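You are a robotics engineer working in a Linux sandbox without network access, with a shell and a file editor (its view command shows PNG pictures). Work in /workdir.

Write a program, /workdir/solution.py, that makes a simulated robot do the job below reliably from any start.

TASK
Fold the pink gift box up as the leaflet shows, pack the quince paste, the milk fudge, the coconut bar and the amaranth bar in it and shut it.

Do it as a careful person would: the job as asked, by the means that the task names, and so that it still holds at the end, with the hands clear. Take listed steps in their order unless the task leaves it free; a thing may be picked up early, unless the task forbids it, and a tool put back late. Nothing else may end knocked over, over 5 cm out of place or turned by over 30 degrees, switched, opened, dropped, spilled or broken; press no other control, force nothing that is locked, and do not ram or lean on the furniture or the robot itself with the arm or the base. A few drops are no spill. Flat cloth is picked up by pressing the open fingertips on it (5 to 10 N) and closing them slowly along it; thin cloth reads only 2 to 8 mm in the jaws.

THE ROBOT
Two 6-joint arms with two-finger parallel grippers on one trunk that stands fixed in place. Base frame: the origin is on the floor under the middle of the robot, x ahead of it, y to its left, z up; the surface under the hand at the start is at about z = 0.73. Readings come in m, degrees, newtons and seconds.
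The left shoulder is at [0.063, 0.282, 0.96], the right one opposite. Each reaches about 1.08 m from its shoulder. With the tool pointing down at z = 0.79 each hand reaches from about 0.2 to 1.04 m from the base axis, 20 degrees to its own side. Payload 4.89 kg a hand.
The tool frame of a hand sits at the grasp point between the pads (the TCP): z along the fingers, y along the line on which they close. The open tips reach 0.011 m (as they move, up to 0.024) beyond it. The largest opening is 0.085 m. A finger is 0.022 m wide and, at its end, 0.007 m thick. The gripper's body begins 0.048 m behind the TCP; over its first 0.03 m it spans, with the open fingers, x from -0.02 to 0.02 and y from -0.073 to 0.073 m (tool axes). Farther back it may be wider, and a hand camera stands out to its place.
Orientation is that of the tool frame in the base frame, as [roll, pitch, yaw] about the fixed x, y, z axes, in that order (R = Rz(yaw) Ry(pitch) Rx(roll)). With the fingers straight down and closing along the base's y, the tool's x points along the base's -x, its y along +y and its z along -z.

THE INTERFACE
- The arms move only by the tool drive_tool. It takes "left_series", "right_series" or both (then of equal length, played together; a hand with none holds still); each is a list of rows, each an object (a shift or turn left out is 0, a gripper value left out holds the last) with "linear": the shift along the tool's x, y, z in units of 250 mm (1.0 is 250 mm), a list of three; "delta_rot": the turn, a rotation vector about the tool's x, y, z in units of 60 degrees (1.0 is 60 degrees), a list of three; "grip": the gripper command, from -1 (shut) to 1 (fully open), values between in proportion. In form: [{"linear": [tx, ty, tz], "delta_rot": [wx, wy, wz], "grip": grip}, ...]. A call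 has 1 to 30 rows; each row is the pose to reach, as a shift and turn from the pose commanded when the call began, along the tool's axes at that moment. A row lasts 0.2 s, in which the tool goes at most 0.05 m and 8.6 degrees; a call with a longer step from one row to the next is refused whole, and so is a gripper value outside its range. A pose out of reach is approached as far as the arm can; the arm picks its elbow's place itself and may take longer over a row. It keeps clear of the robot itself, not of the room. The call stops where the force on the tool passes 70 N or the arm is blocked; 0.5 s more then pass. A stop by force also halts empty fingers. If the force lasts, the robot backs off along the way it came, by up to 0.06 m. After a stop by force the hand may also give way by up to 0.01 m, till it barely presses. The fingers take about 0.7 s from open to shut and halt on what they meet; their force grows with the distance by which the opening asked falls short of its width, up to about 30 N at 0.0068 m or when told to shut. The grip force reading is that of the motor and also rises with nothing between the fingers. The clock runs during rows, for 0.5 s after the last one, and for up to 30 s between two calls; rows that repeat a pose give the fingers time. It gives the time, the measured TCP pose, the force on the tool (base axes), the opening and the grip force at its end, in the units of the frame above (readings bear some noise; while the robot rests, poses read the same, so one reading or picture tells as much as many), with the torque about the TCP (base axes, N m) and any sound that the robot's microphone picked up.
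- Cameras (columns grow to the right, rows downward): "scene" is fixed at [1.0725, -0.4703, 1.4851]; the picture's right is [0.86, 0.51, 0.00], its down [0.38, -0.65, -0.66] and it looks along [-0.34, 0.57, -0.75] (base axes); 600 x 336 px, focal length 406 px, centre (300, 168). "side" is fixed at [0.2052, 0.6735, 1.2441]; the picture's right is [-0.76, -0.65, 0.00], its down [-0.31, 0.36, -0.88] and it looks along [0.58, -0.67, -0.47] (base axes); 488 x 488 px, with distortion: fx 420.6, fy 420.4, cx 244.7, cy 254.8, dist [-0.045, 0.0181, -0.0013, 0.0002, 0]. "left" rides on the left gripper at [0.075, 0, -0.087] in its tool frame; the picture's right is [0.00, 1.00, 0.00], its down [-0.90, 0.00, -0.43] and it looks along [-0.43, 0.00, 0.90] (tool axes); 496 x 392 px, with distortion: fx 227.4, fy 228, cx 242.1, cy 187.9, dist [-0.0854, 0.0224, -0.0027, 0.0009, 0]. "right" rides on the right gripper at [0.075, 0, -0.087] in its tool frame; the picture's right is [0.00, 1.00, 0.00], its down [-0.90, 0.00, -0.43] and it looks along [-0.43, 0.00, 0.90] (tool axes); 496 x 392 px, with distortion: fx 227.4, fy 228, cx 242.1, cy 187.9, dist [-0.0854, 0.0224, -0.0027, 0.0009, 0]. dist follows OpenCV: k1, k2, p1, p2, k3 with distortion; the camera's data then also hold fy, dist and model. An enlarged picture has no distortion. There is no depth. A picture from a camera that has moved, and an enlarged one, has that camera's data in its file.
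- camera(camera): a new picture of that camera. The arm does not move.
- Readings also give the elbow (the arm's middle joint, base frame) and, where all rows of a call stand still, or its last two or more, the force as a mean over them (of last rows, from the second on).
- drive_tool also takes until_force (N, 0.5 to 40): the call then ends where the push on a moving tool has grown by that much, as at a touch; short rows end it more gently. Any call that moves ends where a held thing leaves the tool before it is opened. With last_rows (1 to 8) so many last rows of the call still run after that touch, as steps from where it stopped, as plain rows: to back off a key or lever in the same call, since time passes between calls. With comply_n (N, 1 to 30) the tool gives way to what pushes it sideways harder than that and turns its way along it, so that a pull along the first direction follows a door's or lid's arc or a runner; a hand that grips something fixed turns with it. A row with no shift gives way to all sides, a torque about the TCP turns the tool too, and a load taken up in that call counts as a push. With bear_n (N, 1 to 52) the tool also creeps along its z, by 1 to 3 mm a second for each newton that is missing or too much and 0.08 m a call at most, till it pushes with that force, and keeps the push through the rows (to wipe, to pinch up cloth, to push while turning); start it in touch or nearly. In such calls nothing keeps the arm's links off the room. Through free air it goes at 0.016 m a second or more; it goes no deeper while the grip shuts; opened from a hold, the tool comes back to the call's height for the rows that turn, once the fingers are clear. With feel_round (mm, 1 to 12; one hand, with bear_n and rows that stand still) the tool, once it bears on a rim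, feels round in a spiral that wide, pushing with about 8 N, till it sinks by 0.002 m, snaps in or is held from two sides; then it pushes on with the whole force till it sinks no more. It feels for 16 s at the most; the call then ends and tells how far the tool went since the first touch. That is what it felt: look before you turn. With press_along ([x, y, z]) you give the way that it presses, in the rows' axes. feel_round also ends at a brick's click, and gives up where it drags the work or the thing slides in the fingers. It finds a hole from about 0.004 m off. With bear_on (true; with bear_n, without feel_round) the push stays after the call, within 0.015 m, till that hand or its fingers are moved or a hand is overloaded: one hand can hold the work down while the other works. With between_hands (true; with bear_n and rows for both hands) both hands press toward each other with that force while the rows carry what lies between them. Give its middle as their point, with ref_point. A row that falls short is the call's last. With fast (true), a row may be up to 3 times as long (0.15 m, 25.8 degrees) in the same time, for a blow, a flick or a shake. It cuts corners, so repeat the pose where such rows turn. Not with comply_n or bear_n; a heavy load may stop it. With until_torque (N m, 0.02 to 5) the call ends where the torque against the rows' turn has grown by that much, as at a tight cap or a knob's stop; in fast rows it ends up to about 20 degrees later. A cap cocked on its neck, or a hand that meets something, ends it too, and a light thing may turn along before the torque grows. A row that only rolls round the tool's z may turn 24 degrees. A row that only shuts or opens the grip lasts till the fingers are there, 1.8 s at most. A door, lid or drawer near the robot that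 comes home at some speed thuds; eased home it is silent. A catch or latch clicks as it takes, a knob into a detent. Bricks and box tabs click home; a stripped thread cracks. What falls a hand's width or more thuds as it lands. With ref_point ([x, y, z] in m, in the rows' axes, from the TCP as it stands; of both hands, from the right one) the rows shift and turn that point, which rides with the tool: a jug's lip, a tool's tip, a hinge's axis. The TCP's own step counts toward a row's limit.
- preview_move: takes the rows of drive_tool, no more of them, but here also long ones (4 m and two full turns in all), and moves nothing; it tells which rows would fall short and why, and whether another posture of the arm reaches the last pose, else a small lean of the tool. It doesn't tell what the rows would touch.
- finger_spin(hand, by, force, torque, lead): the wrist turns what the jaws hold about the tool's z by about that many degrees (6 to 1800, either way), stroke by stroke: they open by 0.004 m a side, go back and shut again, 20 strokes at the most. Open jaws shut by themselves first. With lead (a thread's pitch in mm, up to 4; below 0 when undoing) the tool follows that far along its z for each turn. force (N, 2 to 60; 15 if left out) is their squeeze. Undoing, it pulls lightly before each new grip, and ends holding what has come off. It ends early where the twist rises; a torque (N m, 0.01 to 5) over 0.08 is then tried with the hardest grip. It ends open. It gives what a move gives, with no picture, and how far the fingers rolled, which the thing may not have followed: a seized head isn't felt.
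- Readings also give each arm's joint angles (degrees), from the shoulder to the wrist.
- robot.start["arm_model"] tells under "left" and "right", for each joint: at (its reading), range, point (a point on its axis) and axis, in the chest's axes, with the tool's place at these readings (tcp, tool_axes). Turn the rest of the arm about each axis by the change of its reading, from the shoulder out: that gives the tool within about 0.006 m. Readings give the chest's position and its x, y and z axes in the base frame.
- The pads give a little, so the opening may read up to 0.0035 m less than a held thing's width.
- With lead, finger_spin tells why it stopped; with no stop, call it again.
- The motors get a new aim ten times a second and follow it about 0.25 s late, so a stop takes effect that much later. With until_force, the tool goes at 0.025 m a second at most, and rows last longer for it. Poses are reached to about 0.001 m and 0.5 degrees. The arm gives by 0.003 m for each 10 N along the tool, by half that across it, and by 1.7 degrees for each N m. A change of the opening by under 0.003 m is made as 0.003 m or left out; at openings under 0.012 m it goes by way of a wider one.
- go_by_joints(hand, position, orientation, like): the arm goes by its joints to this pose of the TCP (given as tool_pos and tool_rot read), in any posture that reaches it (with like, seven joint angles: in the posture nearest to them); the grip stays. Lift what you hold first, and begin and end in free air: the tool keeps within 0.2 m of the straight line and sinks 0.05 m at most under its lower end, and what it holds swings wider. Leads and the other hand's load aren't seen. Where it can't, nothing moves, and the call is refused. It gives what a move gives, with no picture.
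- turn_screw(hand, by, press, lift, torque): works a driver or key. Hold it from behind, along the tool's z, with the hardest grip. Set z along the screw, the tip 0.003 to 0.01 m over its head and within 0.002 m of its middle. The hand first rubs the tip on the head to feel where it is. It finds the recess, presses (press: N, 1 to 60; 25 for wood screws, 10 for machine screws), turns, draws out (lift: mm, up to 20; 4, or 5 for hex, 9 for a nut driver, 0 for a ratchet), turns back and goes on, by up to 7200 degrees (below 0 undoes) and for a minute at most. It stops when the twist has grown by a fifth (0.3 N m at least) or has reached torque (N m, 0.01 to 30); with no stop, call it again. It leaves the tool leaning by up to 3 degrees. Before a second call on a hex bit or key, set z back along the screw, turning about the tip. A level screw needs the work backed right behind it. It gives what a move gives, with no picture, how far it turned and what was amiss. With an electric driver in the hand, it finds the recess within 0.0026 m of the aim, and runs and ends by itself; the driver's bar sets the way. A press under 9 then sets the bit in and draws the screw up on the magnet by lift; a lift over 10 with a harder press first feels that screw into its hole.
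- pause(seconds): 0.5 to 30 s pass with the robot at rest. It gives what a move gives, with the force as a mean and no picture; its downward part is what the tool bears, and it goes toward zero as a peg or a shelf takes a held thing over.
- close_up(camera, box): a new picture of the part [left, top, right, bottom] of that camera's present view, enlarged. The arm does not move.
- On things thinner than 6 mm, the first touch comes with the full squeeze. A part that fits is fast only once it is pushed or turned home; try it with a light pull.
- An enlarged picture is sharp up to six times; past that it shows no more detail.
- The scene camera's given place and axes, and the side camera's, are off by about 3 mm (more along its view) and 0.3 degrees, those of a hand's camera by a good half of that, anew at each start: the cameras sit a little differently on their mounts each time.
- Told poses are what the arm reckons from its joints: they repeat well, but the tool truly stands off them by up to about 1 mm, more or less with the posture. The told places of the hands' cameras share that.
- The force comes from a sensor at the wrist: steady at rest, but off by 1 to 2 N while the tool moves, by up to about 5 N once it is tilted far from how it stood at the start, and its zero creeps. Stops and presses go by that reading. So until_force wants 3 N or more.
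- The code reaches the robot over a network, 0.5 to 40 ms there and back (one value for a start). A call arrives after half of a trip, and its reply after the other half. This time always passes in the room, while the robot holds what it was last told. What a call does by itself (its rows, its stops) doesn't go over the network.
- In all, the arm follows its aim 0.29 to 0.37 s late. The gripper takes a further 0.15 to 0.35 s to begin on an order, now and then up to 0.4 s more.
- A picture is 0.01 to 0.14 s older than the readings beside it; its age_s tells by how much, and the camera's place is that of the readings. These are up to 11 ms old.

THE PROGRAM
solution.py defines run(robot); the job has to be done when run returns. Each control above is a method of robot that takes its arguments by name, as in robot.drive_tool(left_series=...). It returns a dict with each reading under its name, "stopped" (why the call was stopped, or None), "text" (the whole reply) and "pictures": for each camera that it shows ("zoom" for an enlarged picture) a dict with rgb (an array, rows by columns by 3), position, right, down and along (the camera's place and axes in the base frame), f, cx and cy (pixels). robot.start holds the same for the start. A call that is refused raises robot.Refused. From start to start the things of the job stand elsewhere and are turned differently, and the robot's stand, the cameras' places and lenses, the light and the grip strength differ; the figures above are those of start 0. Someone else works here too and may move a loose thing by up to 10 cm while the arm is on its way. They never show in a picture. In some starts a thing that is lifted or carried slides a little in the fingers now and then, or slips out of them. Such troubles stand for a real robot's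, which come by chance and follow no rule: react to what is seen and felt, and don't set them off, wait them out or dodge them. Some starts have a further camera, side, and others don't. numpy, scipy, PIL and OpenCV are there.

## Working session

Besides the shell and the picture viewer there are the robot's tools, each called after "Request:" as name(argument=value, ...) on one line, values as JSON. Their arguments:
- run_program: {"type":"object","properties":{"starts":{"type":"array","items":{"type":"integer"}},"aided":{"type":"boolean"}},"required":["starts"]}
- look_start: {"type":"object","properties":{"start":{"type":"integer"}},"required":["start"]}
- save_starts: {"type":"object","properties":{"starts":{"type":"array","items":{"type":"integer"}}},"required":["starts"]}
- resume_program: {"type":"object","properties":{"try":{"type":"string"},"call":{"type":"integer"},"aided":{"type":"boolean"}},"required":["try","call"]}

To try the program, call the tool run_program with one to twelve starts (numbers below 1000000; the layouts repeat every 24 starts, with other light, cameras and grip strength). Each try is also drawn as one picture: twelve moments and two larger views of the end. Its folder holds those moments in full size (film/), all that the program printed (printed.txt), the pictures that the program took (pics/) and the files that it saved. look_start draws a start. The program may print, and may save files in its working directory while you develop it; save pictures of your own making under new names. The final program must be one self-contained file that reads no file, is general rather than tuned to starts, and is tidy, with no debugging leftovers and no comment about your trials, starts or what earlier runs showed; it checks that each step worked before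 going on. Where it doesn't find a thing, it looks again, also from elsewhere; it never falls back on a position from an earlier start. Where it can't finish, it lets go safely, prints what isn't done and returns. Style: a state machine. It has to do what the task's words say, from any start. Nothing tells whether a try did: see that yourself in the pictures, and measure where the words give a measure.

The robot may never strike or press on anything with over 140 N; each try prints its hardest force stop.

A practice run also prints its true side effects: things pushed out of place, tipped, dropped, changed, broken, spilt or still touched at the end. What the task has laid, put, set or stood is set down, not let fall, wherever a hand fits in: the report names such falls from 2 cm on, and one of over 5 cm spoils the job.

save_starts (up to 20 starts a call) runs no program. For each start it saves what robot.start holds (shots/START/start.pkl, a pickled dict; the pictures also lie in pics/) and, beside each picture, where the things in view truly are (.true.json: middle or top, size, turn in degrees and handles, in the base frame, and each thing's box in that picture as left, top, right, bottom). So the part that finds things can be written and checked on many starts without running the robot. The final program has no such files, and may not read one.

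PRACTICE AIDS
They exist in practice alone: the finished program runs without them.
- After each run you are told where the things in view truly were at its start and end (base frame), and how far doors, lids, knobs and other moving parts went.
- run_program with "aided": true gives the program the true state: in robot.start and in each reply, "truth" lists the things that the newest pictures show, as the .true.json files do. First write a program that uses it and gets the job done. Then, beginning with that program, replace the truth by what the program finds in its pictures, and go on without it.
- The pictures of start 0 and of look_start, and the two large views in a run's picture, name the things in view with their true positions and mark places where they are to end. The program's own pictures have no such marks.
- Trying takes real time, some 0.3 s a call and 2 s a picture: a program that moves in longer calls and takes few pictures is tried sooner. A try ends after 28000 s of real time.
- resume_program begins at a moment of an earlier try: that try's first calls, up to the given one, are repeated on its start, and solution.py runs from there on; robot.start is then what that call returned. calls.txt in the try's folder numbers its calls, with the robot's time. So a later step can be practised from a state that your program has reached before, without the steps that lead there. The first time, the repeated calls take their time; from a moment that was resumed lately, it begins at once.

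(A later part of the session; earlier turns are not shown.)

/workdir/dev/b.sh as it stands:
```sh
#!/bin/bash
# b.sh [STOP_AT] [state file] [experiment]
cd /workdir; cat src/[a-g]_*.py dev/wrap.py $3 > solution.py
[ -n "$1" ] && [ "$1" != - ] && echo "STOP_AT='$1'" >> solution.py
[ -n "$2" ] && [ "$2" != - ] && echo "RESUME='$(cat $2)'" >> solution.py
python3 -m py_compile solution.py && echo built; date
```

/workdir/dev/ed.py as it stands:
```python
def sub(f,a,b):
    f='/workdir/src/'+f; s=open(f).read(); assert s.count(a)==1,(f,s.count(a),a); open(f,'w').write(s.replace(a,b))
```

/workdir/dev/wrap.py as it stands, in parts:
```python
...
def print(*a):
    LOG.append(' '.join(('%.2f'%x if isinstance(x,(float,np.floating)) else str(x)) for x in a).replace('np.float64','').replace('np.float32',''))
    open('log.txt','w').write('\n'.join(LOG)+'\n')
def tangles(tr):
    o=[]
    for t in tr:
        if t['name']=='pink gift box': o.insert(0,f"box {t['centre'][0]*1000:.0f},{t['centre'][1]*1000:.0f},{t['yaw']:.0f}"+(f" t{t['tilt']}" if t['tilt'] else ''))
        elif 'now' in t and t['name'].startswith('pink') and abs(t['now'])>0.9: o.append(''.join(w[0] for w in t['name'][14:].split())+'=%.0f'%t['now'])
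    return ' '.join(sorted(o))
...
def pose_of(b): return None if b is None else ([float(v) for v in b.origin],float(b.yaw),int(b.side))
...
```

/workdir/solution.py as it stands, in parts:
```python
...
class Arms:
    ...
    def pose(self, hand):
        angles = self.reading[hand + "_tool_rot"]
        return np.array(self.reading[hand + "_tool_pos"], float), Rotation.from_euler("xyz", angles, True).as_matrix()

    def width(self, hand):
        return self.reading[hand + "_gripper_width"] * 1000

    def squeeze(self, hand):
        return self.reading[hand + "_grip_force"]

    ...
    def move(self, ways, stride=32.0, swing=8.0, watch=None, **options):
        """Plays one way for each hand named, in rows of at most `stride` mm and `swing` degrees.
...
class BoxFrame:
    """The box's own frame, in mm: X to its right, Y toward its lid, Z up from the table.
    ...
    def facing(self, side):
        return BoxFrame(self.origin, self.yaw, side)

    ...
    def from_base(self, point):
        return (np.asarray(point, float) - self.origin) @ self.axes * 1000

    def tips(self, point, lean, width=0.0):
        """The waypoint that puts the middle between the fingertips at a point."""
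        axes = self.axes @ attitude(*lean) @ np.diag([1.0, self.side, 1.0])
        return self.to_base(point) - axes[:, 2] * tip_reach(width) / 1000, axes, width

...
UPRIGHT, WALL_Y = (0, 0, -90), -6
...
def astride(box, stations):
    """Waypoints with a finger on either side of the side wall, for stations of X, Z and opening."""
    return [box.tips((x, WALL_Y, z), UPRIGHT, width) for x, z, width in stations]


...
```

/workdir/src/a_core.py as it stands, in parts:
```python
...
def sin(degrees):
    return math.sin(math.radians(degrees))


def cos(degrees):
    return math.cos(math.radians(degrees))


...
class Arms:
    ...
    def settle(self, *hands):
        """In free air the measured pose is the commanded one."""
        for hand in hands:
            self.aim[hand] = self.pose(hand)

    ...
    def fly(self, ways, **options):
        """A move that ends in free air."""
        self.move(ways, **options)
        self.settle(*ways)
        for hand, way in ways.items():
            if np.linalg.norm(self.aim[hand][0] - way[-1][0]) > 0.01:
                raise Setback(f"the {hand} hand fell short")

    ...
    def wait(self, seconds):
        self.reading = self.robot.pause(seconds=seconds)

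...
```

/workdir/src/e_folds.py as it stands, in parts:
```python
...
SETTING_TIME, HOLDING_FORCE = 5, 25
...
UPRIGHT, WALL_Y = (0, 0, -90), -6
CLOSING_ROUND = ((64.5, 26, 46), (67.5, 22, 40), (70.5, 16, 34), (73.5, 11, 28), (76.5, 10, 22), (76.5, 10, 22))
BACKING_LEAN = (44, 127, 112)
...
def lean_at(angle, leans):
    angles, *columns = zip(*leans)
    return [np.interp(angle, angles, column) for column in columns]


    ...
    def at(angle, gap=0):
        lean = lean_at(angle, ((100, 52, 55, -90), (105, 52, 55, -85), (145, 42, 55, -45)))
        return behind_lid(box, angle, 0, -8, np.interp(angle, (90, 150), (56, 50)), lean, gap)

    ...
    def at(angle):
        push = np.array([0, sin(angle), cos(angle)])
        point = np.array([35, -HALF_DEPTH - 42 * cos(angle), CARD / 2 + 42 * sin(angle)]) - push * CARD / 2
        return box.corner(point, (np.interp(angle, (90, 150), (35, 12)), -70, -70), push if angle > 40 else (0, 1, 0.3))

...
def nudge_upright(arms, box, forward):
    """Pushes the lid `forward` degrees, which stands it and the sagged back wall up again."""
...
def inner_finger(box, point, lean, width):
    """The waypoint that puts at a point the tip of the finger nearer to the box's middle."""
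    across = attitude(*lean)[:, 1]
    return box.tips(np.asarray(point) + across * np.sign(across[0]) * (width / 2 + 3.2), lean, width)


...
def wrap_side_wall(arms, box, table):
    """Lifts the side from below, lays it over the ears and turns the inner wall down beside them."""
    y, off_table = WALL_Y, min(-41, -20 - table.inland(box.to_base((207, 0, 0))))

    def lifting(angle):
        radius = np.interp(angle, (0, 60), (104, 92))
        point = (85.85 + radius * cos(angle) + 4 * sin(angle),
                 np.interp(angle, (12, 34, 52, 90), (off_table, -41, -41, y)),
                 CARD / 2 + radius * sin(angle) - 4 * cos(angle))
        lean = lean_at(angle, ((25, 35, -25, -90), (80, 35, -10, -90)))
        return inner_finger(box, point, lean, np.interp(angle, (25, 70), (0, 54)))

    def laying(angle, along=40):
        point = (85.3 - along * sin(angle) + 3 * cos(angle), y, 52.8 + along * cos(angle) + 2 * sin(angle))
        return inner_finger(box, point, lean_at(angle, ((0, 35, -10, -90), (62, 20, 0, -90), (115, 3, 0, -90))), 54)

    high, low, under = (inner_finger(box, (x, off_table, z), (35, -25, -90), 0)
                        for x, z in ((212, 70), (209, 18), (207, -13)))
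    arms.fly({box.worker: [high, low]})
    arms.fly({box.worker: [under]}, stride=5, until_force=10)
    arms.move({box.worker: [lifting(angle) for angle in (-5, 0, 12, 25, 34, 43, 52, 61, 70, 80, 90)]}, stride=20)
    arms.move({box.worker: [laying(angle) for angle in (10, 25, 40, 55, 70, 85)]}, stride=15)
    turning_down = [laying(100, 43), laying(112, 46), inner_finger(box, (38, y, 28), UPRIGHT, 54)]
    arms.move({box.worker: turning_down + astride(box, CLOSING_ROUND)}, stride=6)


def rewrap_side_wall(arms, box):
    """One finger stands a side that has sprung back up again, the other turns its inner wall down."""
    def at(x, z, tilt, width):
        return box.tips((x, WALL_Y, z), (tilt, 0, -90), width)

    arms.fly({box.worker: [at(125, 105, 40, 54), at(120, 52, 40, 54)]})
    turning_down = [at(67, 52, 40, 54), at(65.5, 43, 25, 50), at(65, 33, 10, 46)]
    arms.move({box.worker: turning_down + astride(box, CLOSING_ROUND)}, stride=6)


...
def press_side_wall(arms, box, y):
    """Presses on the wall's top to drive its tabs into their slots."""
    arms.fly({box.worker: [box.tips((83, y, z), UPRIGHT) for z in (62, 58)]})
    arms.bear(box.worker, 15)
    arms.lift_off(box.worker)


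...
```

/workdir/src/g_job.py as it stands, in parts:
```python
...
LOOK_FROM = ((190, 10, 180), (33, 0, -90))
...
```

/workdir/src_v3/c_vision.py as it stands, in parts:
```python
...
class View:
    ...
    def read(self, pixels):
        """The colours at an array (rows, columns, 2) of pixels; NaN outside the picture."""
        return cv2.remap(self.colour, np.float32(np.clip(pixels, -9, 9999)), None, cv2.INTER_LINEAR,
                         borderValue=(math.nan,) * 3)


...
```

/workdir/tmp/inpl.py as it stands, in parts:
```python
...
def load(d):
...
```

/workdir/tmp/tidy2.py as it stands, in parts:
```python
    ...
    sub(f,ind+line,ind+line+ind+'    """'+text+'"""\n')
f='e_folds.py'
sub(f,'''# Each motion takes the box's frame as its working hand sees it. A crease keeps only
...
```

```bash
cd /workdir && cat > dev/x108.py <<'E'

def show(job,spy,tag,hand='left'):
    spy.T={}
    for c in ('left','right','side'): spy.camera(camera=c)
    r=job.arms.reading
    print(tag,'tcp',job.box.facing(-1).from_base(job.arms.pose(hand)[0]).round(1),'w',job.arms.width(hand),'g',job.arms.squeeze(hand),'F',r[hand+'_ft_force'],'Fh',r['right_ft_force'],'clicks',job.arms.clicks,tangles(spy.T.values()))
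def experiment(job,spy):
    job.box=BoxFrame((0.6432,0.0571,0.73),-91.3); box=job.box.facing(-1); arms=job.arms
    show(job,spy,'start')
    for z in (7,4,1,-2,-5,-8):
        arms.move({box.worker: [(*box.tips((82.5, WALL_Y, z), UPRIGHT, 10)[:2], 0)] * 3})
        show(job,spy,f'z{z}')
        if arms.clicks>=2 or abs(arms.reading['left_ft_force'][2])>45: break
    arms.move({box.worker: [(*box.tips((82.5, WALL_Y, 8), UPRIGHT, 10)[:2], 0)] * 2})
    show(job,spy,'eased')
    arms.move({box.worker: astride(box, [(82.5, 8, 16)] * 2)})
    show(job,spy,'open')
E
cat > dev/r2.sh <<'E'
#!/bin/bash
cd /workdir; cat src/[a-g]_*.py dev/wrap.py $1 > solution.py
cat >> solution.py <<'P'
_run=run
def run(robot):
    robot.start.setdefault('arm_model',{h:{'point':[[0.063,s*0.282,0.0]]} for h,s in (('left',1),('right',-1))})
    _run(robot)
P
python3 -m py_compile solution.py && echo built
E
chmod +x dev/r2.sh; dev/r2.sh dev/x108.py; python3 - <<'E'
import pickle
s=pickle.load(open('/workdir/shots/1001/start.pkl','rb')) if __import__('os').path.exists('/workdir/shots/1001/start.pkl') else None
print(s and s['arm_model']['left']['point'][0])
E
```

```text
built
[0.06, 0.42, 0.0]
```

Request:
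resume_program(try="101_start217", call=197, aided=true)

```text
start 217: the program ran to its end; ended at 370 s after 37 calls; force stops 0; side effects: sweets box front is still touched; sweets box left inner is still touched; picture: runs/108_start217/film.png
truly, at the start (base frame, m): pink gift box middle [0.737, 0.099, 0.731], turned -124.0 degrees; quince paste middle [0.712, 0.44, 0.739], turned 75.0 degrees; pink gift box inside top [0.74, 0.097, 0.732], turned -124.0 degrees; milk fudge middle [0.975, -0.126, 0.739], turned -92.0 degrees; coconut bar middle [0.758, -0.179, 0.739], turned -55.0 degrees; amaranth bar middle [0.991, 0.227, 0.739], turned 178.0 degrees; pink gift box right inner wall middle [0.642, -0.04, 0.731], turned to 0.0 degrees (shut 90.0, open 0.0); pink gift box right wall top middle [0.658, -0.017, 0.731], turned to 0.0 degrees (shut 90.0, open 0.0); pink gift box right outer wall middle [0.674, 0.006, 0.731], turned to -0.0 degrees (shut 90.0, open 0.0); pink gift box right front ear middle [0.612, 0.054, 0.731], turned to -0.0 degrees (shut 90.0, open 0.0); pink gift box right back ear middle [0.741, -0.033, 0.731], turned to 0.0 degrees (shut 90.0, open 0.0); pink gift box right lid wing middle [0.814, -0.071, 0.731], turned to 0.0 degrees (shut 90.0, open 0.0); pink gift box front wall middle [0.671, 0.143, 0.731], turned to 0.0 degrees (shut 90.0, open 0.0); pink gift box left front ear middle [0.732, 0.231, 0.731], turned to -0.0 degrees (shut 90.0, open 0.0); pink gift box back wall middle [0.803, 0.054, 0.731], turned to -0.0 degrees (shut 90.0, open 0.0); pink gift box lid middle [0.867, 0.01, 0.731], turned to -0.0 degrees (shut 90.0, open 0.0)
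truly, at the end (base frame, m): pink gift box middle [0.643, 0.058, 0.731], turned -91.0 degrees; quince paste middle [0.712, 0.44, 0.739], turned 75.0 degrees; pink gift box inside top [0.647, 0.058, 0.732], turned -91.0 degrees; milk fudge middle [0.918, -0.161, 0.739], turned -90.0 degrees; coconut bar middle [0.848, -0.16, 0.739], turned -86.0 degrees; amaranth bar middle [0.83, 0.333, 0.739], turned -95.0 degrees; pink gift box left inner wall middle [0.644, 0.135, 0.76], turned to 99.3 degrees (shut 90.0, open 0.0); pink gift box left outer wall middle [0.644, 0.144, 0.757], turned to 89.2 degrees (shut 90.0, open 0.0); pink gift box left wall top middle [0.644, 0.142, 0.784], turned to 70.7 degrees (shut 90.0, open 0.0); pink gift box left front ear middle [0.614, 0.142, 0.756], turned to 89.4 degrees (shut 90.0, open 0.0); pink gift box left back ear middle [0.677, 0.141, 0.758], turned to 89.4 degrees (shut 90.0, open 0.0); pink gift box front wall middle [0.589, 0.059, 0.757], turned to 89.7 degrees (shut 90.0, open 0.0); pink gift box right front ear middle [0.611, -0.023, 0.756], turned to 94.3 degrees (shut 90.0, open 0.0); pink gift box right back ear middle [0.674, -0.029, 0.758], turned to 84.7 degrees (shut 90.0, open 0.0); pink gift box right outer wall middle [0.64, -0.054, 0.731], turned to 0.0 degrees (shut 90.0, open 0.0); pink gift box back wall middle [0.699, 0.056, 0.757], turned to 83.6 degrees (shut 90.0, open 0.0)
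truly, parts that move: pink gift box right inner wall turns from 90 (shut) to 0 (open) degrees: 0 at the start, 0 to 0 on the way, 0 at the end; pink gift box right wall top turns from 90 (shut) to 0 (open) degrees: 0 at the start, 0 to 0 on the way, 0 at the end; pink gift box right outer wall turns from 90 (shut) to 0 (open) degrees: -0 at the start, -0 to -0 on the way, 0 at the end; pink gift box right front ear turns from 90 (shut) to 0 (open) degrees: -0 at the start, -0 to 94.3 on the way, 94.3 at the end; pink gift box right back ear turns from 90 (shut) to 0 (open) degrees: 0 at the start, 0 to 84.7 on the way, 84.7 at the end; pink gift box right lid wing turns from 90 (shut) to 0 (open) degrees: 0 at the start, 0 to 0 on the way, 0 at the end; pink gift box front wall turns from 90 (shut) to 0 (open) degrees: 0 at the start, 0 to 90.5 on the way, 89.7 at the end; pink gift box left front ear turns from 90 (shut) to 0 (open) degrees: -0 at the start, -0 to 92.8 on the way, 89.4 at the end
```

```bash
cd /workdir && cat runs/108_start217/log.txt
```

```text
start tcp [83.  -6.5 34. ] w 6.40 g 43.80 F [0.0, 2.2, 1.1] Fh [1.4, -2.3, -1.0] clicks 0 box 643,56,-91 t1 bw=84 fw=90 lbe=90 lfe=90 liw=108 low=90 lwt=72 rbe=85 rfe=94
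z7 tcp [82.7 -6.1 33.8] w 6.40 g 43.90 F [-2.3, 4.3, 6.2] Fh [2.1, -2.9, -1.5] clicks 0 box 643,56,-92 bw=84 fw=90 lbe=90 lfe=90 liw=108 low=90 lwt=72 rbe=85 rfe=94
z4 tcp [82.5 -5.7 33.5] w 6.40 g 43.40 F [-3.4, 4.7, 12.7] Fh [2.4, -2.8, -1.5] clicks 0 box 643,56,-92 bw=84 fw=90 lbe=90 lfe=90 liw=108 low=90 lwt=72 rbe=85 rfe=94
z1 tcp [82.4 -5.4 33.5] w 6.40 g 43.50 F [-3.2, 4.2, 19.0] Fh [3.0, -2.8, -1.7] clicks 0 box 643,56,-92 bw=84 fw=90 lbe=90 lfe=90 liw=108 low=90 lwt=72 rbe=85 rfe=94
z-2 tcp [82.  -5.2 33.6] w 6.40 g 44.00 F [-4.3, 4.5, 25.3] Fh [3.3, -3.4, -1.6] clicks 0 box 643,56,-92 bw=84 fw=90 lbe=90 lfe=90 liw=108 low=90 lwt=72 rbe=85 rfe=94
z-5 tcp [81.9 -5.  33.5] w 6.40 g 44.20 F [-6.0, 5.1, 31.1] Fh [3.4, -3.6, -1.1] clicks 0 box 643,55,-92 bw=84 fw=90 lbe=90 lfe=90 liw=108 low=90 lwt=72 rbe=85 rfe=94
z-8 tcp [81.7 -4.8 33.3] w 6.40 g 43.60 F [-9.1, 5.8, 37.1] Fh [4.8, -3.0, -0.9] clicks 0 box 644,55,-92 bw=84 fw=90 lbe=90 lfe=90 liw=107 low=90 lwt=74 rbe=85 rfe=94
eased tcp [82.3 -5.6 33.3] w 6.40 g 43.80 F [0.0, 3.6, 2.5] Fh [1.5, -3.6, -0.9] clicks 0 box 643,56,-92 bw=84 fw=90 lbe=90 lfe=90 liw=106 low=90 lwt=74 rbe=85 rfe=94
open tcp [81.1 -5.8 32.7] w 16.00 g 0.30 F [-1.6, -0.8, 1.4] Fh [1.7, 1.7, -1.1] clicks 0 box 643,58,-91 bw=84 fw=90 lbe=89 lfe=89 liw=99 low=89 lwt=71 rbe=85 rfe=94
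[370s #37] end
```

```bash
cd /workdir && python3 - <<'E'
s=open('dev/x108.py').read()
head=s[:s.index('def experiment')]
open('dev/x109.py','w').write(head+'''def experiment(job,spy):
    job.box=BoxFrame((0.6432,0.0571,0.73),-91.3); box=job.box.facing(-1); arms=job.arms
    x = box.from_base(arms.pose(box.worker)[0])[0]; D=6
    arms.move({box.worker: astride(box, [(x + 1.5, 10, 0)] * 2 + [(x + D, 10, 9)] * 3)})
    show(job,spy,'eased')
    arms.move({box.worker: astride(box, [(x + D, 4.5, 9)] * 2)}, stride=2)
    show(job,spy,'stroked')
    arms.move({box.worker: astride(box, [(x, 5, 16)] * 2)})
    show(job,spy,'open')
    arms.fly({box.worker: astride(box, [(x, 62, 16)])}, stride=25)
    show(job,spy,'up')
    press_side_wall(arms, box, WALL_Y)
    show(job,spy,'pressed')
''')
E
dev/r2.sh dev/x109.py
```

```text
built
```

Request:
resume_program(try="101_start217", call=197, aided=true)

```text
start 217: the program ran to its end; ended at 370 s after 24 calls; force stops 0; side effects: sweets box front is still touched; picture: runs/109_start217/film.png
truly, at the start (base frame, m): pink gift box middle [0.737, 0.099, 0.731], turned -124.0 degrees; quince paste middle [0.712, 0.44, 0.739], turned 75.0 degrees; pink gift box inside top [0.74, 0.097, 0.732], turned -124.0 degrees; milk fudge middle [0.975, -0.126, 0.739], turned -92.0 degrees; coconut bar middle [0.758, -0.179, 0.739], turned -55.0 degrees; amaranth bar middle [0.991, 0.227, 0.739], turned 178.0 degrees; pink gift box right inner wall middle [0.642, -0.04, 0.731], turned to 0.0 degrees (shut 90.0, open 0.0); pink gift box right wall top middle [0.658, -0.017, 0.731], turned to 0.0 degrees (shut 90.0, open 0.0); pink gift box right outer wall middle [0.674, 0.006, 0.731], turned to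 -0.0 degrees (shut 90.0, open 0.0); pink gift box right front ear middle [0.612, 0.054, 0.731], turned to -0.0 degrees (shut 90.0, open 0.0); pink gift box right back ear middle [0.741, -0.033, 0.731], turned to 0.0 degrees (shut 90.0, open 0.0); pink gift box right lid wing middle [0.814, -0.071, 0.731], turned to 0.0 degrees (shut 90.0, open 0.0); pink gift box front wall middle [0.671, 0.143, 0.731], turned to 0.0 degrees (shut 90.0, open 0.0); pink gift box left front ear middle [0.732, 0.231, 0.731], turned to -0.0 degrees (shut 90.0, open 0.0); pink gift box back wall middle [0.803, 0.054, 0.731], turned to -0.0 degrees (shut 90.0, open 0.0); pink gift box lid middle [0.867, 0.01, 0.731], turned to -0.0 degrees (shut 90.0, open 0.0)
truly, at the end (base frame, m): pink gift box middle [0.643, 0.057, 0.731], turned -91.0 degrees; quince paste middle [0.712, 0.44, 0.739], turned 75.0 degrees; pink gift box inside top [0.647, 0.057, 0.732], turned -91.0 degrees; milk fudge middle [0.918, -0.161, 0.739], turned -90.0 degrees; coconut bar middle [0.848, -0.16, 0.739], turned -86.0 degrees; amaranth bar middle [0.83, 0.333, 0.739], turned -95.0 degrees; pink gift box left inner wall middle [0.645, 0.154, 0.788], turned to 59.4 degrees (shut 90.0, open 0.0); pink gift box front wall middle [0.589, 0.059, 0.757], turned to 89.7 degrees (shut 90.0, open 0.0); pink gift box right front ear middle [0.61, -0.024, 0.756], turned to 94.3 degrees (shut 90.0, open 0.0); pink gift box left wall top middle [0.645, 0.177, 0.773], turned to 42.6 degrees (shut 90.0, open 0.0); pink gift box left front ear middle [0.614, 0.142, 0.756], turned to 89.4 degrees (shut 90.0, open 0.0); pink gift box left outer wall middle [0.645, 0.16, 0.751], turned to 49.7 degrees (shut 90.0, open 0.0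); pink gift box left back ear middle [0.677, 0.141, 0.758], turned to 88.7 degrees (shut 90.0, open 0.0); pink gift box left lid wing middle [0.714, 0.153, 0.836], turned to 0.0 degrees (shut 90.0, open 0.0); pink gift box right back ear middle [0.674, -0.029, 0.758], turned to 84.7 degrees (shut 90.0, open 0.0); pink gift box right outer wall middle [0.64, -0.054, 0.731], turned to 0.2 degrees (shut 90.0, open 0.0)
truly, parts that move: pink gift box right inner wall turns from 90 (shut) to 0 (open) degrees: 0 at the start, 0 to 0 on the way, 0 at the end; pink gift box right wall top turns from 90 (shut) to 0 (open) degrees: 0 at the start, 0 to 0 on the way, 0 at the end; pink gift box right outer wall turns from 90 (shut) to 0 (open) degrees: -0 at the start, -0 to 0.2 on the way, 0.2 at the end; pink gift box right front ear turns from 90 (shut) to 0 (open) degrees: -0 at the start, -0 to 94.3 on the way, 94.3 at the end; pink gift box right back ear turns from 90 (shut) to 0 (open) degrees: 0 at the start, 0 to 84.7 on the way, 84.7 at the end; pink gift box right lid wing turns from 90 (shut) to 0 (open) degrees: 0 at the start, 0 to 0 on the way, 0 at the end; pink gift box front wall turns from 90 (shut) to 0 (open) degrees: 0 at the start, 0 to 90.5 on the way, 89.7 at the end; pink gift box left front ear turns from 90 (shut) to 0 (open) degrees: -0 at the start, -0 to 92.8 on the way, 89.4 at the end
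```

```bash
cd /workdir && cat runs/109_start217/log.txt
```

```text
eased tcp [86.7 -5.9 34.8] w 8.50 g 2.40 F [-1.7, -3.7, 1.3] Fh [2.8, 4.6, -0.8] clicks 0 box 643,59,-91 fw=90 lbe=90 lfe=90 liw=108 low=90 lwt=72 rbe=85 rfe=94
stroked tcp [86.3 -5.8 30.7] w 8.50 g 1.40 F [-0.9, -3.3, 2.5] Fh [1.6, 3.8, -0.4] clicks 0 box 642,59,-91 bw=84 fw=90 lbe=90 lfe=90 liw=108 low=90 lwt=73 rbe=85 rfe=94
open tcp [82.1 -5.7 29.7] w 16.40 g 1.00 F [-0.7, -0.1, 0.8] Fh [1.6, 1.6, -1.7] clicks 0 box 642,58,-91 bw=84 fw=90 lbe=89 lfe=90 liw=100 low=89 lwt=72 rbe=85 rfe=94
up tcp [82.  -6.1 87.1] w 16.40 g 0.10 F [-0.5, -0.2, 0.4] Fh [1.2, 1.2, -1.2] clicks 0 box 643,57,-91 fw=90 lbe=89 lfe=89 liw=62 low=59 lwt=44 rbe=85 rfe=94
pressed tcp [82.5 -5.7 93.7] w 0.00 g 35.50 F [0.0, -0.7, 0.4] Fh [1.2, 1.1, -1.4] clicks 0 box 643,57,-91 fw=90 lbe=89 lfe=89 liw=59 low=50 lwt=43 rbe=85 rfe=94
[370s #24] end
```

```bash
cd /workdir && python3 - <<'E'
s=open('dev/x108.py').read()
head=s[:s.index('def experiment')]
open('dev/xh.py','w').write(head+'''
def seat_logged(job,spy,box,D=3):
    arms=job.arms
    arms.move({box.worker: [(*box.tips((82.5, WALL_Y, 10), UPRIGHT, 10)[:2], 0)] * 5})
    x = box.from_base(arms.pose(box.worker)[0])[0]
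    show(job,spy,'squeezed')
    arms.move({box.worker: astride(box, [(x + 1.5, 10, 0)] * 2 + [(x + D, 10, 9)] * 3)})
    arms.move({box.worker: astride(box, [(x + D, 4.5, 9)] * 2)}, stride=2)
    show(job,spy,'stroked')
    arms.move({box.worker: astride(box, [(x, 5, 16)] * 2)})
    show(job,spy,'open')
    arms.fly({box.worker: astride(box, [(x, 62, 16)])}, stride=25)
    show(job,spy,'up')
    press_side_wall(arms, box, WALL_Y)
    show(job,spy,'pressed')
''')
open('dev/x110.py','w').write(open('dev/xh.py').read()+'''def experiment(job,spy):
    job.box=BoxFrame((0.6432,0.0571,0.73),-91.3); box=job.box.facing(-1); arms=job.arms
    show(job,spy,'start')
    nudge_upright(arms,box,26)
    arms.fly({box.worker: [box.tips(*LOOK_FROM)]})
    show(job,spy,'nudged')
    rewrap_side_wall(arms,box)
    show(job,spy,'wrapped')
    seat_logged(job,spy,box)
''')
E
dev/r2.sh dev/x110.py
```

```text
built
```

Request:
resume_program(try="101_start217", call=213, aided=true)

```text
start 217: the program ran to its end; ended at 417 s after 42 calls; force stops 0; side effects: sweets box front is still touched; picture: runs/110_start217/film.png
truly, at the start (base frame, m): pink gift box middle [0.737, 0.099, 0.731], turned -124.0 degrees; quince paste middle [0.712, 0.44, 0.739], turned 75.0 degrees; pink gift box inside top [0.74, 0.097, 0.732], turned -124.0 degrees; milk fudge middle [0.975, -0.126, 0.739], turned -92.0 degrees; coconut bar middle [0.758, -0.179, 0.739], turned -55.0 degrees; amaranth bar middle [0.991, 0.227, 0.739], turned 178.0 degrees; pink gift box right inner wall middle [0.642, -0.04, 0.731], turned to 0.0 degrees (shut 90.0, open 0.0); pink gift box right wall top middle [0.658, -0.017, 0.731], turned to 0.0 degrees (shut 90.0, open 0.0);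 pink gift box right outer wall middle [0.674, 0.006, 0.731], turned to -0.0 degrees (shut 90.0, open 0.0); pink gift box right front ear middle [0.612, 0.054, 0.731], turned to -0.0 degrees (shut 90.0, open 0.0); pink gift box right back ear middle [0.741, -0.033, 0.731], turned to 0.0 degrees (shut 90.0, open 0.0); pink gift box right lid wing middle [0.814, -0.071, 0.731], turned to 0.0 degrees (shut 90.0, open 0.0); pink gift box front wall middle [0.671, 0.143, 0.731], turned to 0.0 degrees (shut 90.0, open 0.0); pink gift box left front ear middle [0.732, 0.231, 0.731], turned to -0.0 degrees (shut 90.0, open 0.0); pink gift box back wall middle [0.803, 0.054, 0.731], turned to -0.0 degrees (shut 90.0, open 0.0); pink gift box lid middle [0.867, 0.01, 0.731], turned to -0.0 degrees (shut 90.0, open 0.0)
truly, at the end (base frame, m): pink gift box middle [0.643, 0.057, 0.731], turned -91.0 degrees; quince paste middle [0.712, 0.44, 0.739], turned 75.0 degrees; pink gift box inside top [0.647, 0.057, 0.732], turned -91.0 degrees; milk fudge middle [0.918, -0.161, 0.739], turned -90.0 degrees; coconut bar middle [0.848, -0.16, 0.739], turned -86.0 degrees; amaranth bar middle [0.83, 0.333, 0.739], turned -95.0 degrees; pink gift box left inner wall middle [0.645, 0.153, 0.788], turned to 59.4 degrees (shut 90.0, open 0.0); pink gift box front wall middle [0.589, 0.059, 0.757], turned to 89.7 degrees (shut 90.0, open 0.0); pink gift box right front ear middle [0.61, -0.024, 0.756], turned to 94.3 degrees (shut 90.0, open 0.0); pink gift box left wall top middle [0.645, 0.176, 0.774], turned to 42.6 degrees (shut 90.0, open 0.0); pink gift box left lid wing middle [0.708, 0.153, 0.837], turned to 0.0 degrees (shut 90.0, open 0.0); pink gift box left front ear middle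 [0.614, 0.142, 0.756], turned to 89.3 degrees (shut 90.0, open 0.0); pink gift box left outer wall middle [0.645, 0.16, 0.751], turned to 50.5 degrees (shut 90.0, open 0.0); pink gift box left back ear middle [0.677, 0.141, 0.757], turned to 88.7 degrees (shut 90.0, open 0.0); pink gift box right back ear middle [0.673, -0.029, 0.757], turned to 84.6 degrees (shut 90.0, open 0.0); pink gift box right outer wall middle [0.64, -0.054, 0.731], turned to 0.3 degrees (shut 90.0, open 0.0)
truly, parts that move: pink gift box right inner wall turns from 90 (shut) to 0 (open) degrees: 0 at the start, 0 to 0 on the way, 0 at the end; pink gift box right wall top turns from 90 (shut) to 0 (open) degrees: 0 at the start, 0 to 0 on the way, -0 at the end; pink gift box right outer wall turns from 90 (shut) to 0 (open) degrees: -0 at the start, -0 to 0.3 on the way, 0.3 at the end; pink gift box right front ear turns from 90 (shut) to 0 (open) degrees: -0 at the start, -0 to 94.3 on the way, 94.3 at the end; pink gift box right back ear turns from 90 (shut) to 0 (open) degrees: 0 at the start, 0 to 84.7 on the way, 84.6 at the end; pink gift box right lid wing turns from 90 (shut) to 0 (open) degrees: 0 at the start, 0 to 0 on the way, 0 at the end; pink gift box front wall turns from 90 (shut) to 0 (open) degrees: 0 at the start, 0 to 92 on the way, 89.7 at the end; pink gift box left front ear turns from 90 (shut) to 0 (open) degrees: -0 at the start, -0 to 91 on the way, 89.3 at the end
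```

```bash
cd /workdir && cat runs/110_start217/log.txt
```

```text
start tcp [202.5   9.1 200.8] w 0.00 g 33.30 F [-0.9, 0.7, 0.4] Fh [1.3, 1.4, -1.2] clicks 0 box 643,58,-91 bw=84 fw=90 l=-4 lfe=89 rbe=85 rfe=94
nudged tcp [202.5  10.8 199.8] w 0.00 g 32.70 F [-1.6, -0.4, 0.9] Fh [1.5, 1.3, -1.4] clicks 0 box 643,57,-91 bw=85 fw=90 lfe=89 rbe=85 rfe=94
wrapped tcp [76.9 -5.6 34.4] w 21.20 g 0.30 F [0.1, -0.2, 1.2] Fh [1.4, 1.0, -1.5] clicks 0 box 643,58,-91 bw=85 fw=90 lbe=89 lfe=91 liw=94 low=89 lwt=67 rbe=85 rfe=94
squeezed tcp [83.2 -5.7 33.9] w 6.40 g 43.30 F [-0.3, 1.8, 0.2] Fh [0.6, -1.3, -0.5] clicks 0 box 642,57,-91 fw=90 lbe=90 lfe=90 liw=108 low=90 lwt=72 rbe=85 rfe=94
stroked tcp [85.8 -6.  29.8] w 8.50 g 1.30 F [0.2, -3.0, 0.7] Fh [1.0, 3.8, -0.8] clicks 0 box 642,58,-91 fw=90 lbe=90 lfe=90 liw=107 low=90 lwt=73 rbe=85 rfe=94
open tcp [83.5 -6.  29.5] w 16.40 g 0.10 F [-1.2, -1.2, 1.4] Fh [0.7, 1.1, -1.1] clicks 0 box 643,58,-91 bw=85 fw=90 lbe=89 lfe=90 liw=102 low=89 lwt=72 rbe=85 rfe=94
up tcp [84.  -5.9 87.1] w 16.40 g 0.00 F [-0.5, -0.3, 0.3] Fh [1.8, 0.7, -1.3] clicks 0 box 643,57,-91 fw=90 lbe=89 lfe=89 liw=62 low=58 lwt=44 rbe=85 rfe=94
pressed tcp [82.5 -6.6 93.6] w 0.00 g 31.40 F [0.8, -0.2, -0.4] Fh [1.6, 1.3, -1.5] clicks 0 box 643,57,-91 fw=90 lbe=89 lfe=89 liw=59 low=50 lwt=43 rbe=85 rfe=94
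[417s #42] end
```

```bash
cd /workdir && sed -n 212,227p runs/102_start217/calls.txt | tr '\n' ';'; cat dev/xh.py > dev/x111.py; cat >> dev/x111.py <<'E'
def experiment(job,spy):
    box=job.box.facing(-1); job.arms.settle('left','right')
    print(pose_of(job.box))
    show(job,spy,'wrapped')
    seat_logged(job,spy,box)
E
dev/b.sh - runs/102_start217/state_212.b64 dev/x111.py
```

```text
212 382.0 s close_up;213 382.9 s drive_tool;214 385.0 s drive_tool;215 387.0 s drive_tool;216 390.2 s drive_tool;217 392.1 s drive_tool;218 395.9 s drive_tool;219 397.5 s drive_tool;220 399.8 s drive_tool;221 401.2 s drive_tool;222 402.9 s drive_tool;223 404.1 s drive_tool;224 405.1 s drive_tool;225 407.3 s drive_tool;226 408.6 s drive_tool;227 411.3 s drive_tool;built
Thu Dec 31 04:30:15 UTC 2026
```

Request:
resume_program(try="102_start217", call=218, aided=true)

```text
start 217: the program ran to its end; ended at 410 s after 28 calls; force stops 0; side effects: sweets box front is still touched; picture: runs/111_start217/film.png
truly, at the start (base frame, m): pink gift box middle [0.737, 0.099, 0.731], turned -124.0 degrees; quince paste middle [0.712, 0.44, 0.739], turned 75.0 degrees; pink gift box inside top [0.74, 0.097, 0.732], turned -124.0 degrees; milk fudge middle [0.975, -0.126, 0.739], turned -92.0 degrees; coconut bar middle [0.758, -0.179, 0.739], turned -55.0 degrees; amaranth bar middle [0.991, 0.227, 0.739], turned 178.0 degrees; pink gift box right inner wall middle [0.642, -0.04, 0.731], turned to 0.0 degrees (shut 90.0, open 0.0); pink gift box right wall top middle [0.658, -0.017, 0.731], turned to 0.0 degrees (shut 90.0, open 0.0); pink gift box right outer wall middle [0.674, 0.006, 0.731], turned to -0.0 degrees (shut 90.0, open 0.0); pink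 gift box right front ear middle [0.612, 0.054, 0.731], turned to -0.0 degrees (shut 90.0, open 0.0); pink gift box right back ear middle [0.741, -0.033, 0.731], turned to 0.0 degrees (shut 90.0, open 0.0); pink gift box right lid wing middle [0.814, -0.071, 0.731], turned to 0.0 degrees (shut 90.0, open 0.0); pink gift box front wall middle [0.671, 0.143, 0.731], turned to 0.0 degrees (shut 90.0, open 0.0); pink gift box left front ear middle [0.732, 0.231, 0.731], turned to -0.0 degrees (shut 90.0, open 0.0); pink gift box back wall middle [0.803, 0.054, 0.731], turned to -0.0 degrees (shut 90.0, open 0.0); pink gift box lid middle [0.867, 0.01, 0.731], turned to -0.0 degrees (shut 90.0, open 0.0)
truly, at the end (base frame, m): pink gift box middle [0.641, 0.063, 0.731], turned -90.0 degrees; quince paste middle [0.712, 0.44, 0.739], turned 75.0 degrees; pink gift box inside top [0.645, 0.063, 0.732], turned -90.0 degrees; milk fudge middle [0.798, -0.154, 0.739], turned -90.0 degrees; coconut bar middle [0.866, -0.154, 0.739], turned -85.0 degrees; amaranth bar middle [0.83, 0.333, 0.739], turned -95.0 degrees; pink gift box left wall top middle [0.641, 0.147, 0.783], turned to 94.4 degrees (shut 90.0, open 0.0); pink gift box right front ear middle [0.61, -0.019, 0.756], turned to 93.6 degrees (shut 90.0, open 0.0); pink gift box front wall middle [0.587, 0.063, 0.757], turned to 89.6 degrees (shut 90.0, open 0.0); pink gift box left inner wall middle [0.641, 0.145, 0.757], turned to 85.4 degrees (shut 90.0, open 0.0); pink gift box left outer wall middle [0.641, 0.149, 0.757], turned to 89.5 degrees (shut 90.0, open 0.0); pink gift box left lid wing middle [0.703, 0.16, 0.837], turned to 0.0 degrees (shut 90.0, open 0.0); pink gift box left back ear middle [0.672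, 0.147, 0.757], turned to 89.4 degrees (shut 90.0, open 0.0); pink gift box right back ear middle [0.672, -0.022, 0.757], turned to 85.9 degrees (shut 90.0, open 0.0); pink gift box right outer wall middle [0.64, -0.049, 0.731], turned to 0.1 degrees (shut 90.0, open 0.0); pink gift box lid middle [0.703, 0.063, 0.835], turned to -3.6 degrees (shut 90.0, open 0.0)
truly, parts that move: pink gift box right inner wall turns from 90 (shut) to 0 (open) degrees: 0 at the start, 0 to 0.1 on the way, 0 at the end; pink gift box right wall top turns from 90 (shut) to 0 (open) degrees: 0 at the start, -0.1 to 0 on the way, -0 at the end; pink gift box right outer wall turns from 90 (shut) to 0 (open) degrees: -0 at the start, -0 to 0.1 on the way, 0.1 at the end; pink gift box right front ear turns from 90 (shut) to 0 (open) degrees: -0 at the start, -28.8 to 160.9 on the way, 93.6 at the end; pink gift box right back ear turns from 90 (shut) to 0 (open) degrees: 0 at the start, -27.7 to 148.3 on the way, 85.9 at the end; pink gift box right lid wing turns from 90 (shut) to 0 (open) degrees: 0 at the start, 0 to 0 on the way, 0 at the end; pink gift box front wall turns from 90 (shut) to 0 (open) degrees: 0 at the start, 0 to 150.4 on the way, 89.6 at the end; pink gift box left front ear turns from 90 (shut) to 0 (open) degrees: -0 at the start, -28.8 to 159.4 on the way, 89.5 at the end
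```

```bash
cd /workdir && cat runs/111_start217/log.txt
```

```text
([0.641096975154401, 0.06067250607464773, 0.73], -90.49422480291658, 1)
wrapped tcp [77.  -5.8 34.2] w 22.40 g 2.10 F [-0.7, 2.3, 2.9] Fh [0.7, -1.4, -0.5] clicks 0 box 641,62,-90 bw=85 fw=90 lbe=90 lfe=93 liw=62 low=90 lwt=96 rbe=86 rfe=94
squeezed tcp [83.8 -5.5 34.7] w 6.40 g 43.50 F [-2.3, 5.9, 3.4] Fh [1.2, -4.5, -1.2] clicks 0 box 641,61,-90 fw=90 lbe=90 lfe=90 liw=108 low=90 lwt=73 rbe=86 rfe=94
stroked tcp [86.1 -6.  28.3] w 8.10 g 0.20 F [-0.9, -0.6, 1.0] Fh [1.6, 1.6, -1.6] clicks 0 box 641,63,-90 bw=85 fw=90 lbe=90 lfe=90 liw=99 low=90 lwt=80 rbe=86 rfe=94
open tcp [82.7 -5.9 28.4] w 16.00 g 0.00 F [-0.3, -0.1, 0.5] Fh [1.3, 1.5, -1.4] clicks 0 box 641,63,-90 bw=85 fw=90 lbe=90 lfe=90 liw=99 low=90 lwt=80 rbe=86 rfe=94
up tcp [82.9 -5.9 85.2] w 16.00 g 0.00 F [-0.3, -0.5, 0.2] Fh [1.1, 1.4, -1.6] clicks 0 box 640,63,-90 fw=90 lbe=90 lfe=90 liw=99 low=90 lwt=80 rbe=86 rfe=94
   ! 236 press_side_wall/bear  heard: click, click
pressed tcp [82.9 -6.4 92.9] w 0.00 g 33.10 F [-0.8, 0.4, 0.8] Fh [1.4, 1.5, -1.8] clicks 2 box 641,63,-90 fw=90 lbe=89 lfe=90 liw=85 low=90 lwt=94 rbe=86 rfe=94
[410s #240] end
```

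```bash
cd /workdir && cat dev/xh.py > dev/x112.py; cat >> dev/x112.py <<'E'
def experiment(job,spy):
    job.box=BoxFrame((0.6432,0.0571,0.73),-91.3); box=job.box.facing(-1); arms=job.arms; y=WALL_Y
    def laying(angle, along=40):
        point = (85.3 - along * sin(angle) + 3 * cos(angle), y, 52.8 + along * cos(angle) + 2 * sin(angle))
        return inner_finger(box, point, lean_at(angle, ((0, 35, -10, -90), (62, 20, 0, -90), (115, 3, 0, -90))), 54)
    show(job,spy,'lifted')
    for angle in (10, 25, 40, 55, 70, 85):
        arms.move({box.worker: [laying(angle)]}, stride=15); show(job,spy,f'lay{angle}')
    for k,w in enumerate([laying(100, 43), laying(112, 46), inner_finger(box, (38, y, 28), UPRIGHT, 54)] + astride(box, CLOSING_ROUND)):
        arms.move({box.worker: [w]}, stride=6); show(job,spy,f'turn{k}')
E
dev/r2.sh dev/x112.py
```

```text
built
```

Request:
resume_program(try="101_start217", call=193, aided=true)

```text
start 217: the program ran to its end; ended at 370 s after 66 calls; force stops 0; side effects: sweets box front is still touched; sweets box left side is still touched; sweets box left inner is still touched; picture: runs/112_start217/film.png
truly, at the start (base frame, m): pink gift box middle [0.737, 0.099, 0.731], turned -124.0 degrees; quince paste middle [0.712, 0.44, 0.739], turned 75.0 degrees; pink gift box inside top [0.74, 0.097, 0.732], turned -124.0 degrees; milk fudge middle [0.975, -0.126, 0.739], turned -92.0 degrees; coconut bar middle [0.758, -0.179, 0.739], turned -55.0 degrees; amaranth bar middle [0.991, 0.227, 0.739], turned 178.0 degrees; pink gift box right inner wall middle [0.642, -0.04, 0.731], turned to 0.0 degrees (shut 90.0, open 0.0); pink gift box right wall top middle [0.658, -0.017, 0.731], turned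 to 0.0 degrees (shut 90.0, open 0.0); pink gift box right outer wall middle [0.674, 0.006, 0.731], turned to -0.0 degrees (shut 90.0, open 0.0); pink gift box right front ear middle [0.612, 0.054, 0.731], turned to -0.0 degrees (shut 90.0, open 0.0); pink gift box right back ear middle [0.741, -0.033, 0.731], turned to 0.0 degrees (shut 90.0, open 0.0); pink gift box right lid wing middle [0.814, -0.071, 0.731], turned to 0.0 degrees (shut 90.0, open 0.0); pink gift box front wall middle [0.671, 0.143, 0.731], turned to 0.0 degrees (shut 90.0, open 0.0); pink gift box left front ear middle [0.732, 0.231, 0.731], turned to -0.0 degrees (shut 90.0, open 0.0); pink gift box back wall middle [0.803, 0.054, 0.731], turned to -0.0 degrees (shut 90.0, open 0.0); pink gift box lid middle [0.867, 0.01, 0.731], turned to -0.0 degrees (shut 90.0, open 0.0)
truly, at the end (base frame, m): pink gift box middle [0.643, 0.058, 0.731], turned -91.0 degrees; quince paste middle [0.712, 0.44, 0.739], turned 75.0 degrees; pink gift box inside top [0.647, 0.058, 0.732], turned -91.0 degrees; milk fudge middle [0.918, -0.161, 0.739], turned -90.0 degrees; coconut bar middle [0.848, -0.16, 0.739], turned -86.0 degrees; amaranth bar middle [0.83, 0.333, 0.739], turned -95.0 degrees; pink gift box left inner wall middle [0.644, 0.13, 0.759], turned to 72.4 degrees (shut 90.0, open 0.0); pink gift box left outer wall middle [0.644, 0.144, 0.757], turned to 89.4 degrees (shut 90.0, open 0.0); pink gift box left wall top middle [0.644, 0.142, 0.783], turned to 87.1 degrees (shut 90.0, open 0.0); pink gift box left front ear middle [0.614, 0.141, 0.756], turned to 92.5 degrees (shut 90.0, open 0.0); pink gift box left back ear middle [0.677, 0.141, 0.758], turned to 89.4 degrees (shut 90.0, open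 0.0); pink gift box front wall middle [0.589, 0.059, 0.757], turned to 89.7 degrees (shut 90.0, open 0.0); pink gift box right front ear middle [0.61, -0.023, 0.756], turned to 94.3 degrees (shut 90.0, open 0.0); pink gift box back wall middle [0.699, 0.057, 0.757], turned to 84.5 degrees (shut 90.0, open 0.0); pink gift box right back ear middle [0.674, -0.028, 0.758], turned to 84.7 degrees (shut 90.0, open 0.0); pink gift box right outer wall middle [0.64, -0.054, 0.731], turned to 0.0 degrees (shut 90.0, open 0.0)
truly, parts that move: pink gift box right inner wall turns from 90 (shut) to 0 (open) degrees: 0 at the start, 0 to 0.1 on the way, 0.1 at the end; pink gift box right wall top turns from 90 (shut) to 0 (open) degrees: 0 at the start, -0.1 to 0 on the way, -0 at the end; pink gift box right outer wall turns from 90 (shut) to 0 (open) degrees: -0 at the start, -0 to -0 on the way, 0 at the end; pink gift box right front ear turns from 90 (shut) to 0 (open) degrees: -0 at the start, -27.7 to 161.4 on the way, 94.3 at the end; pink gift box right back ear turns from 90 (shut) to 0 (open) degrees: 0 at the start, -26.5 to 147.5 on the way, 84.7 at the end; pink gift box right lid wing turns from 90 (shut) to 0 (open) degrees: 0 at the start, 0 to 0 on the way, 0 at the end; pink gift box front wall turns from 90 (shut) to 0 (open) degrees: 0 at the start, 0 to 149.3 on the way, 89.7 at the end; pink gift box left front ear turns from 90 (shut) to 0 (open) degrees: -0 at the start, -27.7 to 159.5 on the way, 92.5 at the end
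```

```bash
cd /workdir && cat runs/112_start217/log.txt
```

```text
lifted tcp [125.5  -7.1  91.5] w 54.00 g 0.00 F [-1.1, 1.2, 0.5] Fh [1.0, 1.9, 0.3] clicks 0 box 643,59,-91 fw=90 lbe=89 lfe=93 liw=8 low=82 lwt=13 rbe=85 rfe=94
lay10 tcp [117.5  -8.   93.5] w 54.00 g 0.10 F [-0.4, 1.3, 0.3] Fh [0.9, 1.3, -0.9] clicks 0 box 642,59,-91 t1 fw=90 lbe=89 lfe=93 liw=8 low=87 lwt=12 rbe=85 rfe=94
lay25 tcp [107.1  -7.3  92.8] w 54.00 g 0.10 F [-0.6, 1.3, 1.0] Fh [1.1, 0.8, -0.7] clicks 0 box 642,59,-91 fw=90 lbe=90 lfe=93 liw=11 low=90 lwt=16 rbe=85 rfe=94
lay40 tcp [97.2 -7.4 90.4] w 54.00 g 0.00 F [-0.3, 1.9, 1.4] Fh [0.8, 0.8, -0.8] clicks 0 box 642,59,-91 t1 fw=90 lbe=91 lfe=93 liw=15 low=91 lwt=27 rbe=85 rfe=94
lay55 tcp [89.4 -7.1 85.3] w 54.00 g 0.10 F [-1.3, 1.6, 1.5] Fh [0.9, 0.8, -0.4] clicks 0 box 642,59,-91 fw=90 lbe=91 lfe=93 liw=16 low=91 lwt=40 rbe=85 rfe=94
lay70 tcp [83.3 -6.9 78.3] w 54.00 g 0.00 F [0.3, 1.2, 2.7] Fh [0.7, 1.1, 0.6] clicks 0 box 642,59,-91 fw=90 lbe=91 lfe=93 liw=16 low=90 lwt=55 rbe=85 rfe=94
lay85 tcp [78.7 -7.1 71.8] w 54.00 g 0.10 F [-0.6, 1.2, 2.3] Fh [1.0, 0.6, -0.1] clicks 0 box 642,59,-91 fw=90 lbe=90 lfe=93 liw=16 low=90 lwt=68 rbe=85 rfe=94
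turn0 tcp [74.3 -7.7 63.5] w 54.00 g 0.10 F [-0.4, 0.7, 2.0] Fh [1.9, 1.3, -1.1] clicks 0 box 642,59,-91 fw=90 lbe=90 lfe=93 liw=19 low=90 lwt=81 rbe=85 rfe=94
turn1 tcp [72.  -6.9 55.6] w 54.00 g 0.30 F [-1.4, 0.4, 2.1] Fh [1.0, 0.8, 0.3] clicks 0 box 642,59,-91 bw=84 fw=90 lbe=90 lfe=93 liw=23 low=90 lwt=89 rbe=85 rfe=94
turn2 tcp [66.6 -7.1 48.1] w 54.00 g 0.50 F [-0.5, -0.1, 1.5] Fh [1.3, 0.8, -0.7] clicks 0 box 642,59,-91 bw=84 fw=90 lbe=90 lfe=93 liw=27 low=90 lwt=93 rbe=85 rfe=94
turn3 tcp [64.2 -7.7 47.1] w 49.10 g 9.60 F [0.6, 3.3, 1.2] Fh [0.4, -0.6, -0.6] clicks 0 box 642,59,-91 bw=84 fw=90 lbe=89 lfe=93 liw=29 low=89 lwt=93 rbe=85 rfe=94
turn4 tcp [67.1 -7.2 45.5] w 40.00 g 3.20 F [0.2, 3.1, 3.6] Fh [0.3, -2.2, -0.6] clicks 0 box 642,58,-91 bw=84 fw=90 lbe=91 lfe=93 liw=65 low=90 lwt=68 rbe=85 rfe=94
   ! 50 experiment row 2 (left hand): the held thing left the tool l:z0.770 w34.5 F0.6
turn5 tcp [70.7 -5.5 39.3] w 34.10 g 0.30 F [-0.8, -0.2, 0.6] Fh [1.7, 0.8, -1.4] clicks 0 box 643,58,-91 bw=84 fw=90 lbe=89 lfe=93 liw=64 low=90 lwt=79 rbe=85 rfe=94
turn6 tcp [73.5 -5.5 34.8] w 28.30 g 0.40 F [-1.0, 0.3, 1.7] Fh [1.4, 0.3, -1.7] clicks 0 box 643,58,-91 bw=84 fw=90 lbe=89 lfe=93 liw=68 low=90 lwt=84 rbe=85 rfe=94
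turn7 tcp [76.4 -5.9 33.8] w 22.40 g 0.30 F [-0.9, 0.8, 0.9] Fh [1.4, 0.6, -1.7] clicks 0 box 643,58,-91 bw=84 fw=90 lbe=89 lfe=93 liw=72 low=89 lwt=87 rbe=85 rfe=94
turn8 tcp [76.4 -5.9 33.8] w 22.40 g 0.80 F [-1.1, 0.8, 0.5] Fh [1.6, 1.1, -1.5] clicks 0 box 643,58,-91 bw=84 fw=90 lbe=89 lfe=92 liw=72 low=89 lwt=87 rbe=85 rfe=94
[370s #66] end
```

```bash
cd /workdir && cp -r src src_v4 && python3 - <<'E'
import sys; sys.path.insert(0,'dev')
from ed import sub
sub('e_folds.py','CLOSING_ROUND = ((64.5, 26, 46), (67.5, 22, 40), (70.5, 16, 34), (73.5, 11, 28), (76.5, 10, 22), (76.5, 10, 22))',
 'CLOSING_ROUND = ((69, 31, 44), (69.5, 26, 38), (71.5, 20, 32), (74, 15, 27), (76.5, 11, 22), (76.5, 10, 22))')
sub('e_folds.py','''    turning_down = [laying(100, 43), laying(112, 46), inner_finger(box, (38, y, 28), UPRIGHT, 54)]
    arms.move({box.worker: turning_down + astride(box, CLOSING_ROUND)}, stride=6)''',
'''    turning_down = [laying(100, 41), laying(112, 42), inner_finger(box, (44, y, 33), UPRIGHT, 50)]
    arms.move({box.worker: turning_down + astride(box, CLOSING_ROUND)}, stride=4)''')
sub('e_folds.py','''    turning_down = [at(67, 52, 40, 54), at(65.5, 43, 25, 50), at(65, 33, 10, 46)]
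    arms.move({box.worker: turning_down + astride(box, CLOSING_ROUND)}, stride=6)''',
'''    arms.move({box.worker: [at(67, 52, 40, 54)]}, stride=6)
    arms.move({box.worker: [at(76, 52, 45, 32), at(82, 50, 45, 14), at(81.5, 45, 45, 14)]}, stride=2)
    arms.wait(SETTING_TIME)
    turning_down = [at(82, 50, 45, 14), at(75, 48, 38, 32), at(69.5, 42, 25, 41), at(67.5, 35, 10, 44)]
    arms.move({box.worker: turning_down + astride(box, CLOSING_ROUND)}, stride=3)''')
E
cat dev/xh.py > dev/x113.py; cat >> dev/x113.py <<'E'
def experiment(job,spy):
    job.box=BoxFrame((0.6432,0.0571,0.73),-91.3); box=job.box.facing(-1); arms=job.arms; y=WALL_Y
    def laying(angle, along=40):
        point = (85.3 - along * sin(angle) + 3 * cos(angle), y, 52.8 + along * cos(angle) + 2 * sin(angle))
        return inner_finger(box, point, lean_at(angle, ((0, 35, -10, -90), (62, 20, 0, -90), (115, 3, 0, -90))), 54)
    arms.move({box.worker: [laying(angle) for angle in (10, 25, 40, 55, 70, 85)]}, stride=15)
    turning_down = [laying(100, 41), laying(112, 42), inner_finger(box, (44, y, 33), UPRIGHT, 50)]
    arms.move({box.worker: turning_down + astride(box, CLOSING_ROUND)}, stride=4)
    show(job,spy,'wrapped')
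    seat_logged(job,spy,box)
E
dev/r2.sh dev/x113.py
```

```text
built
```

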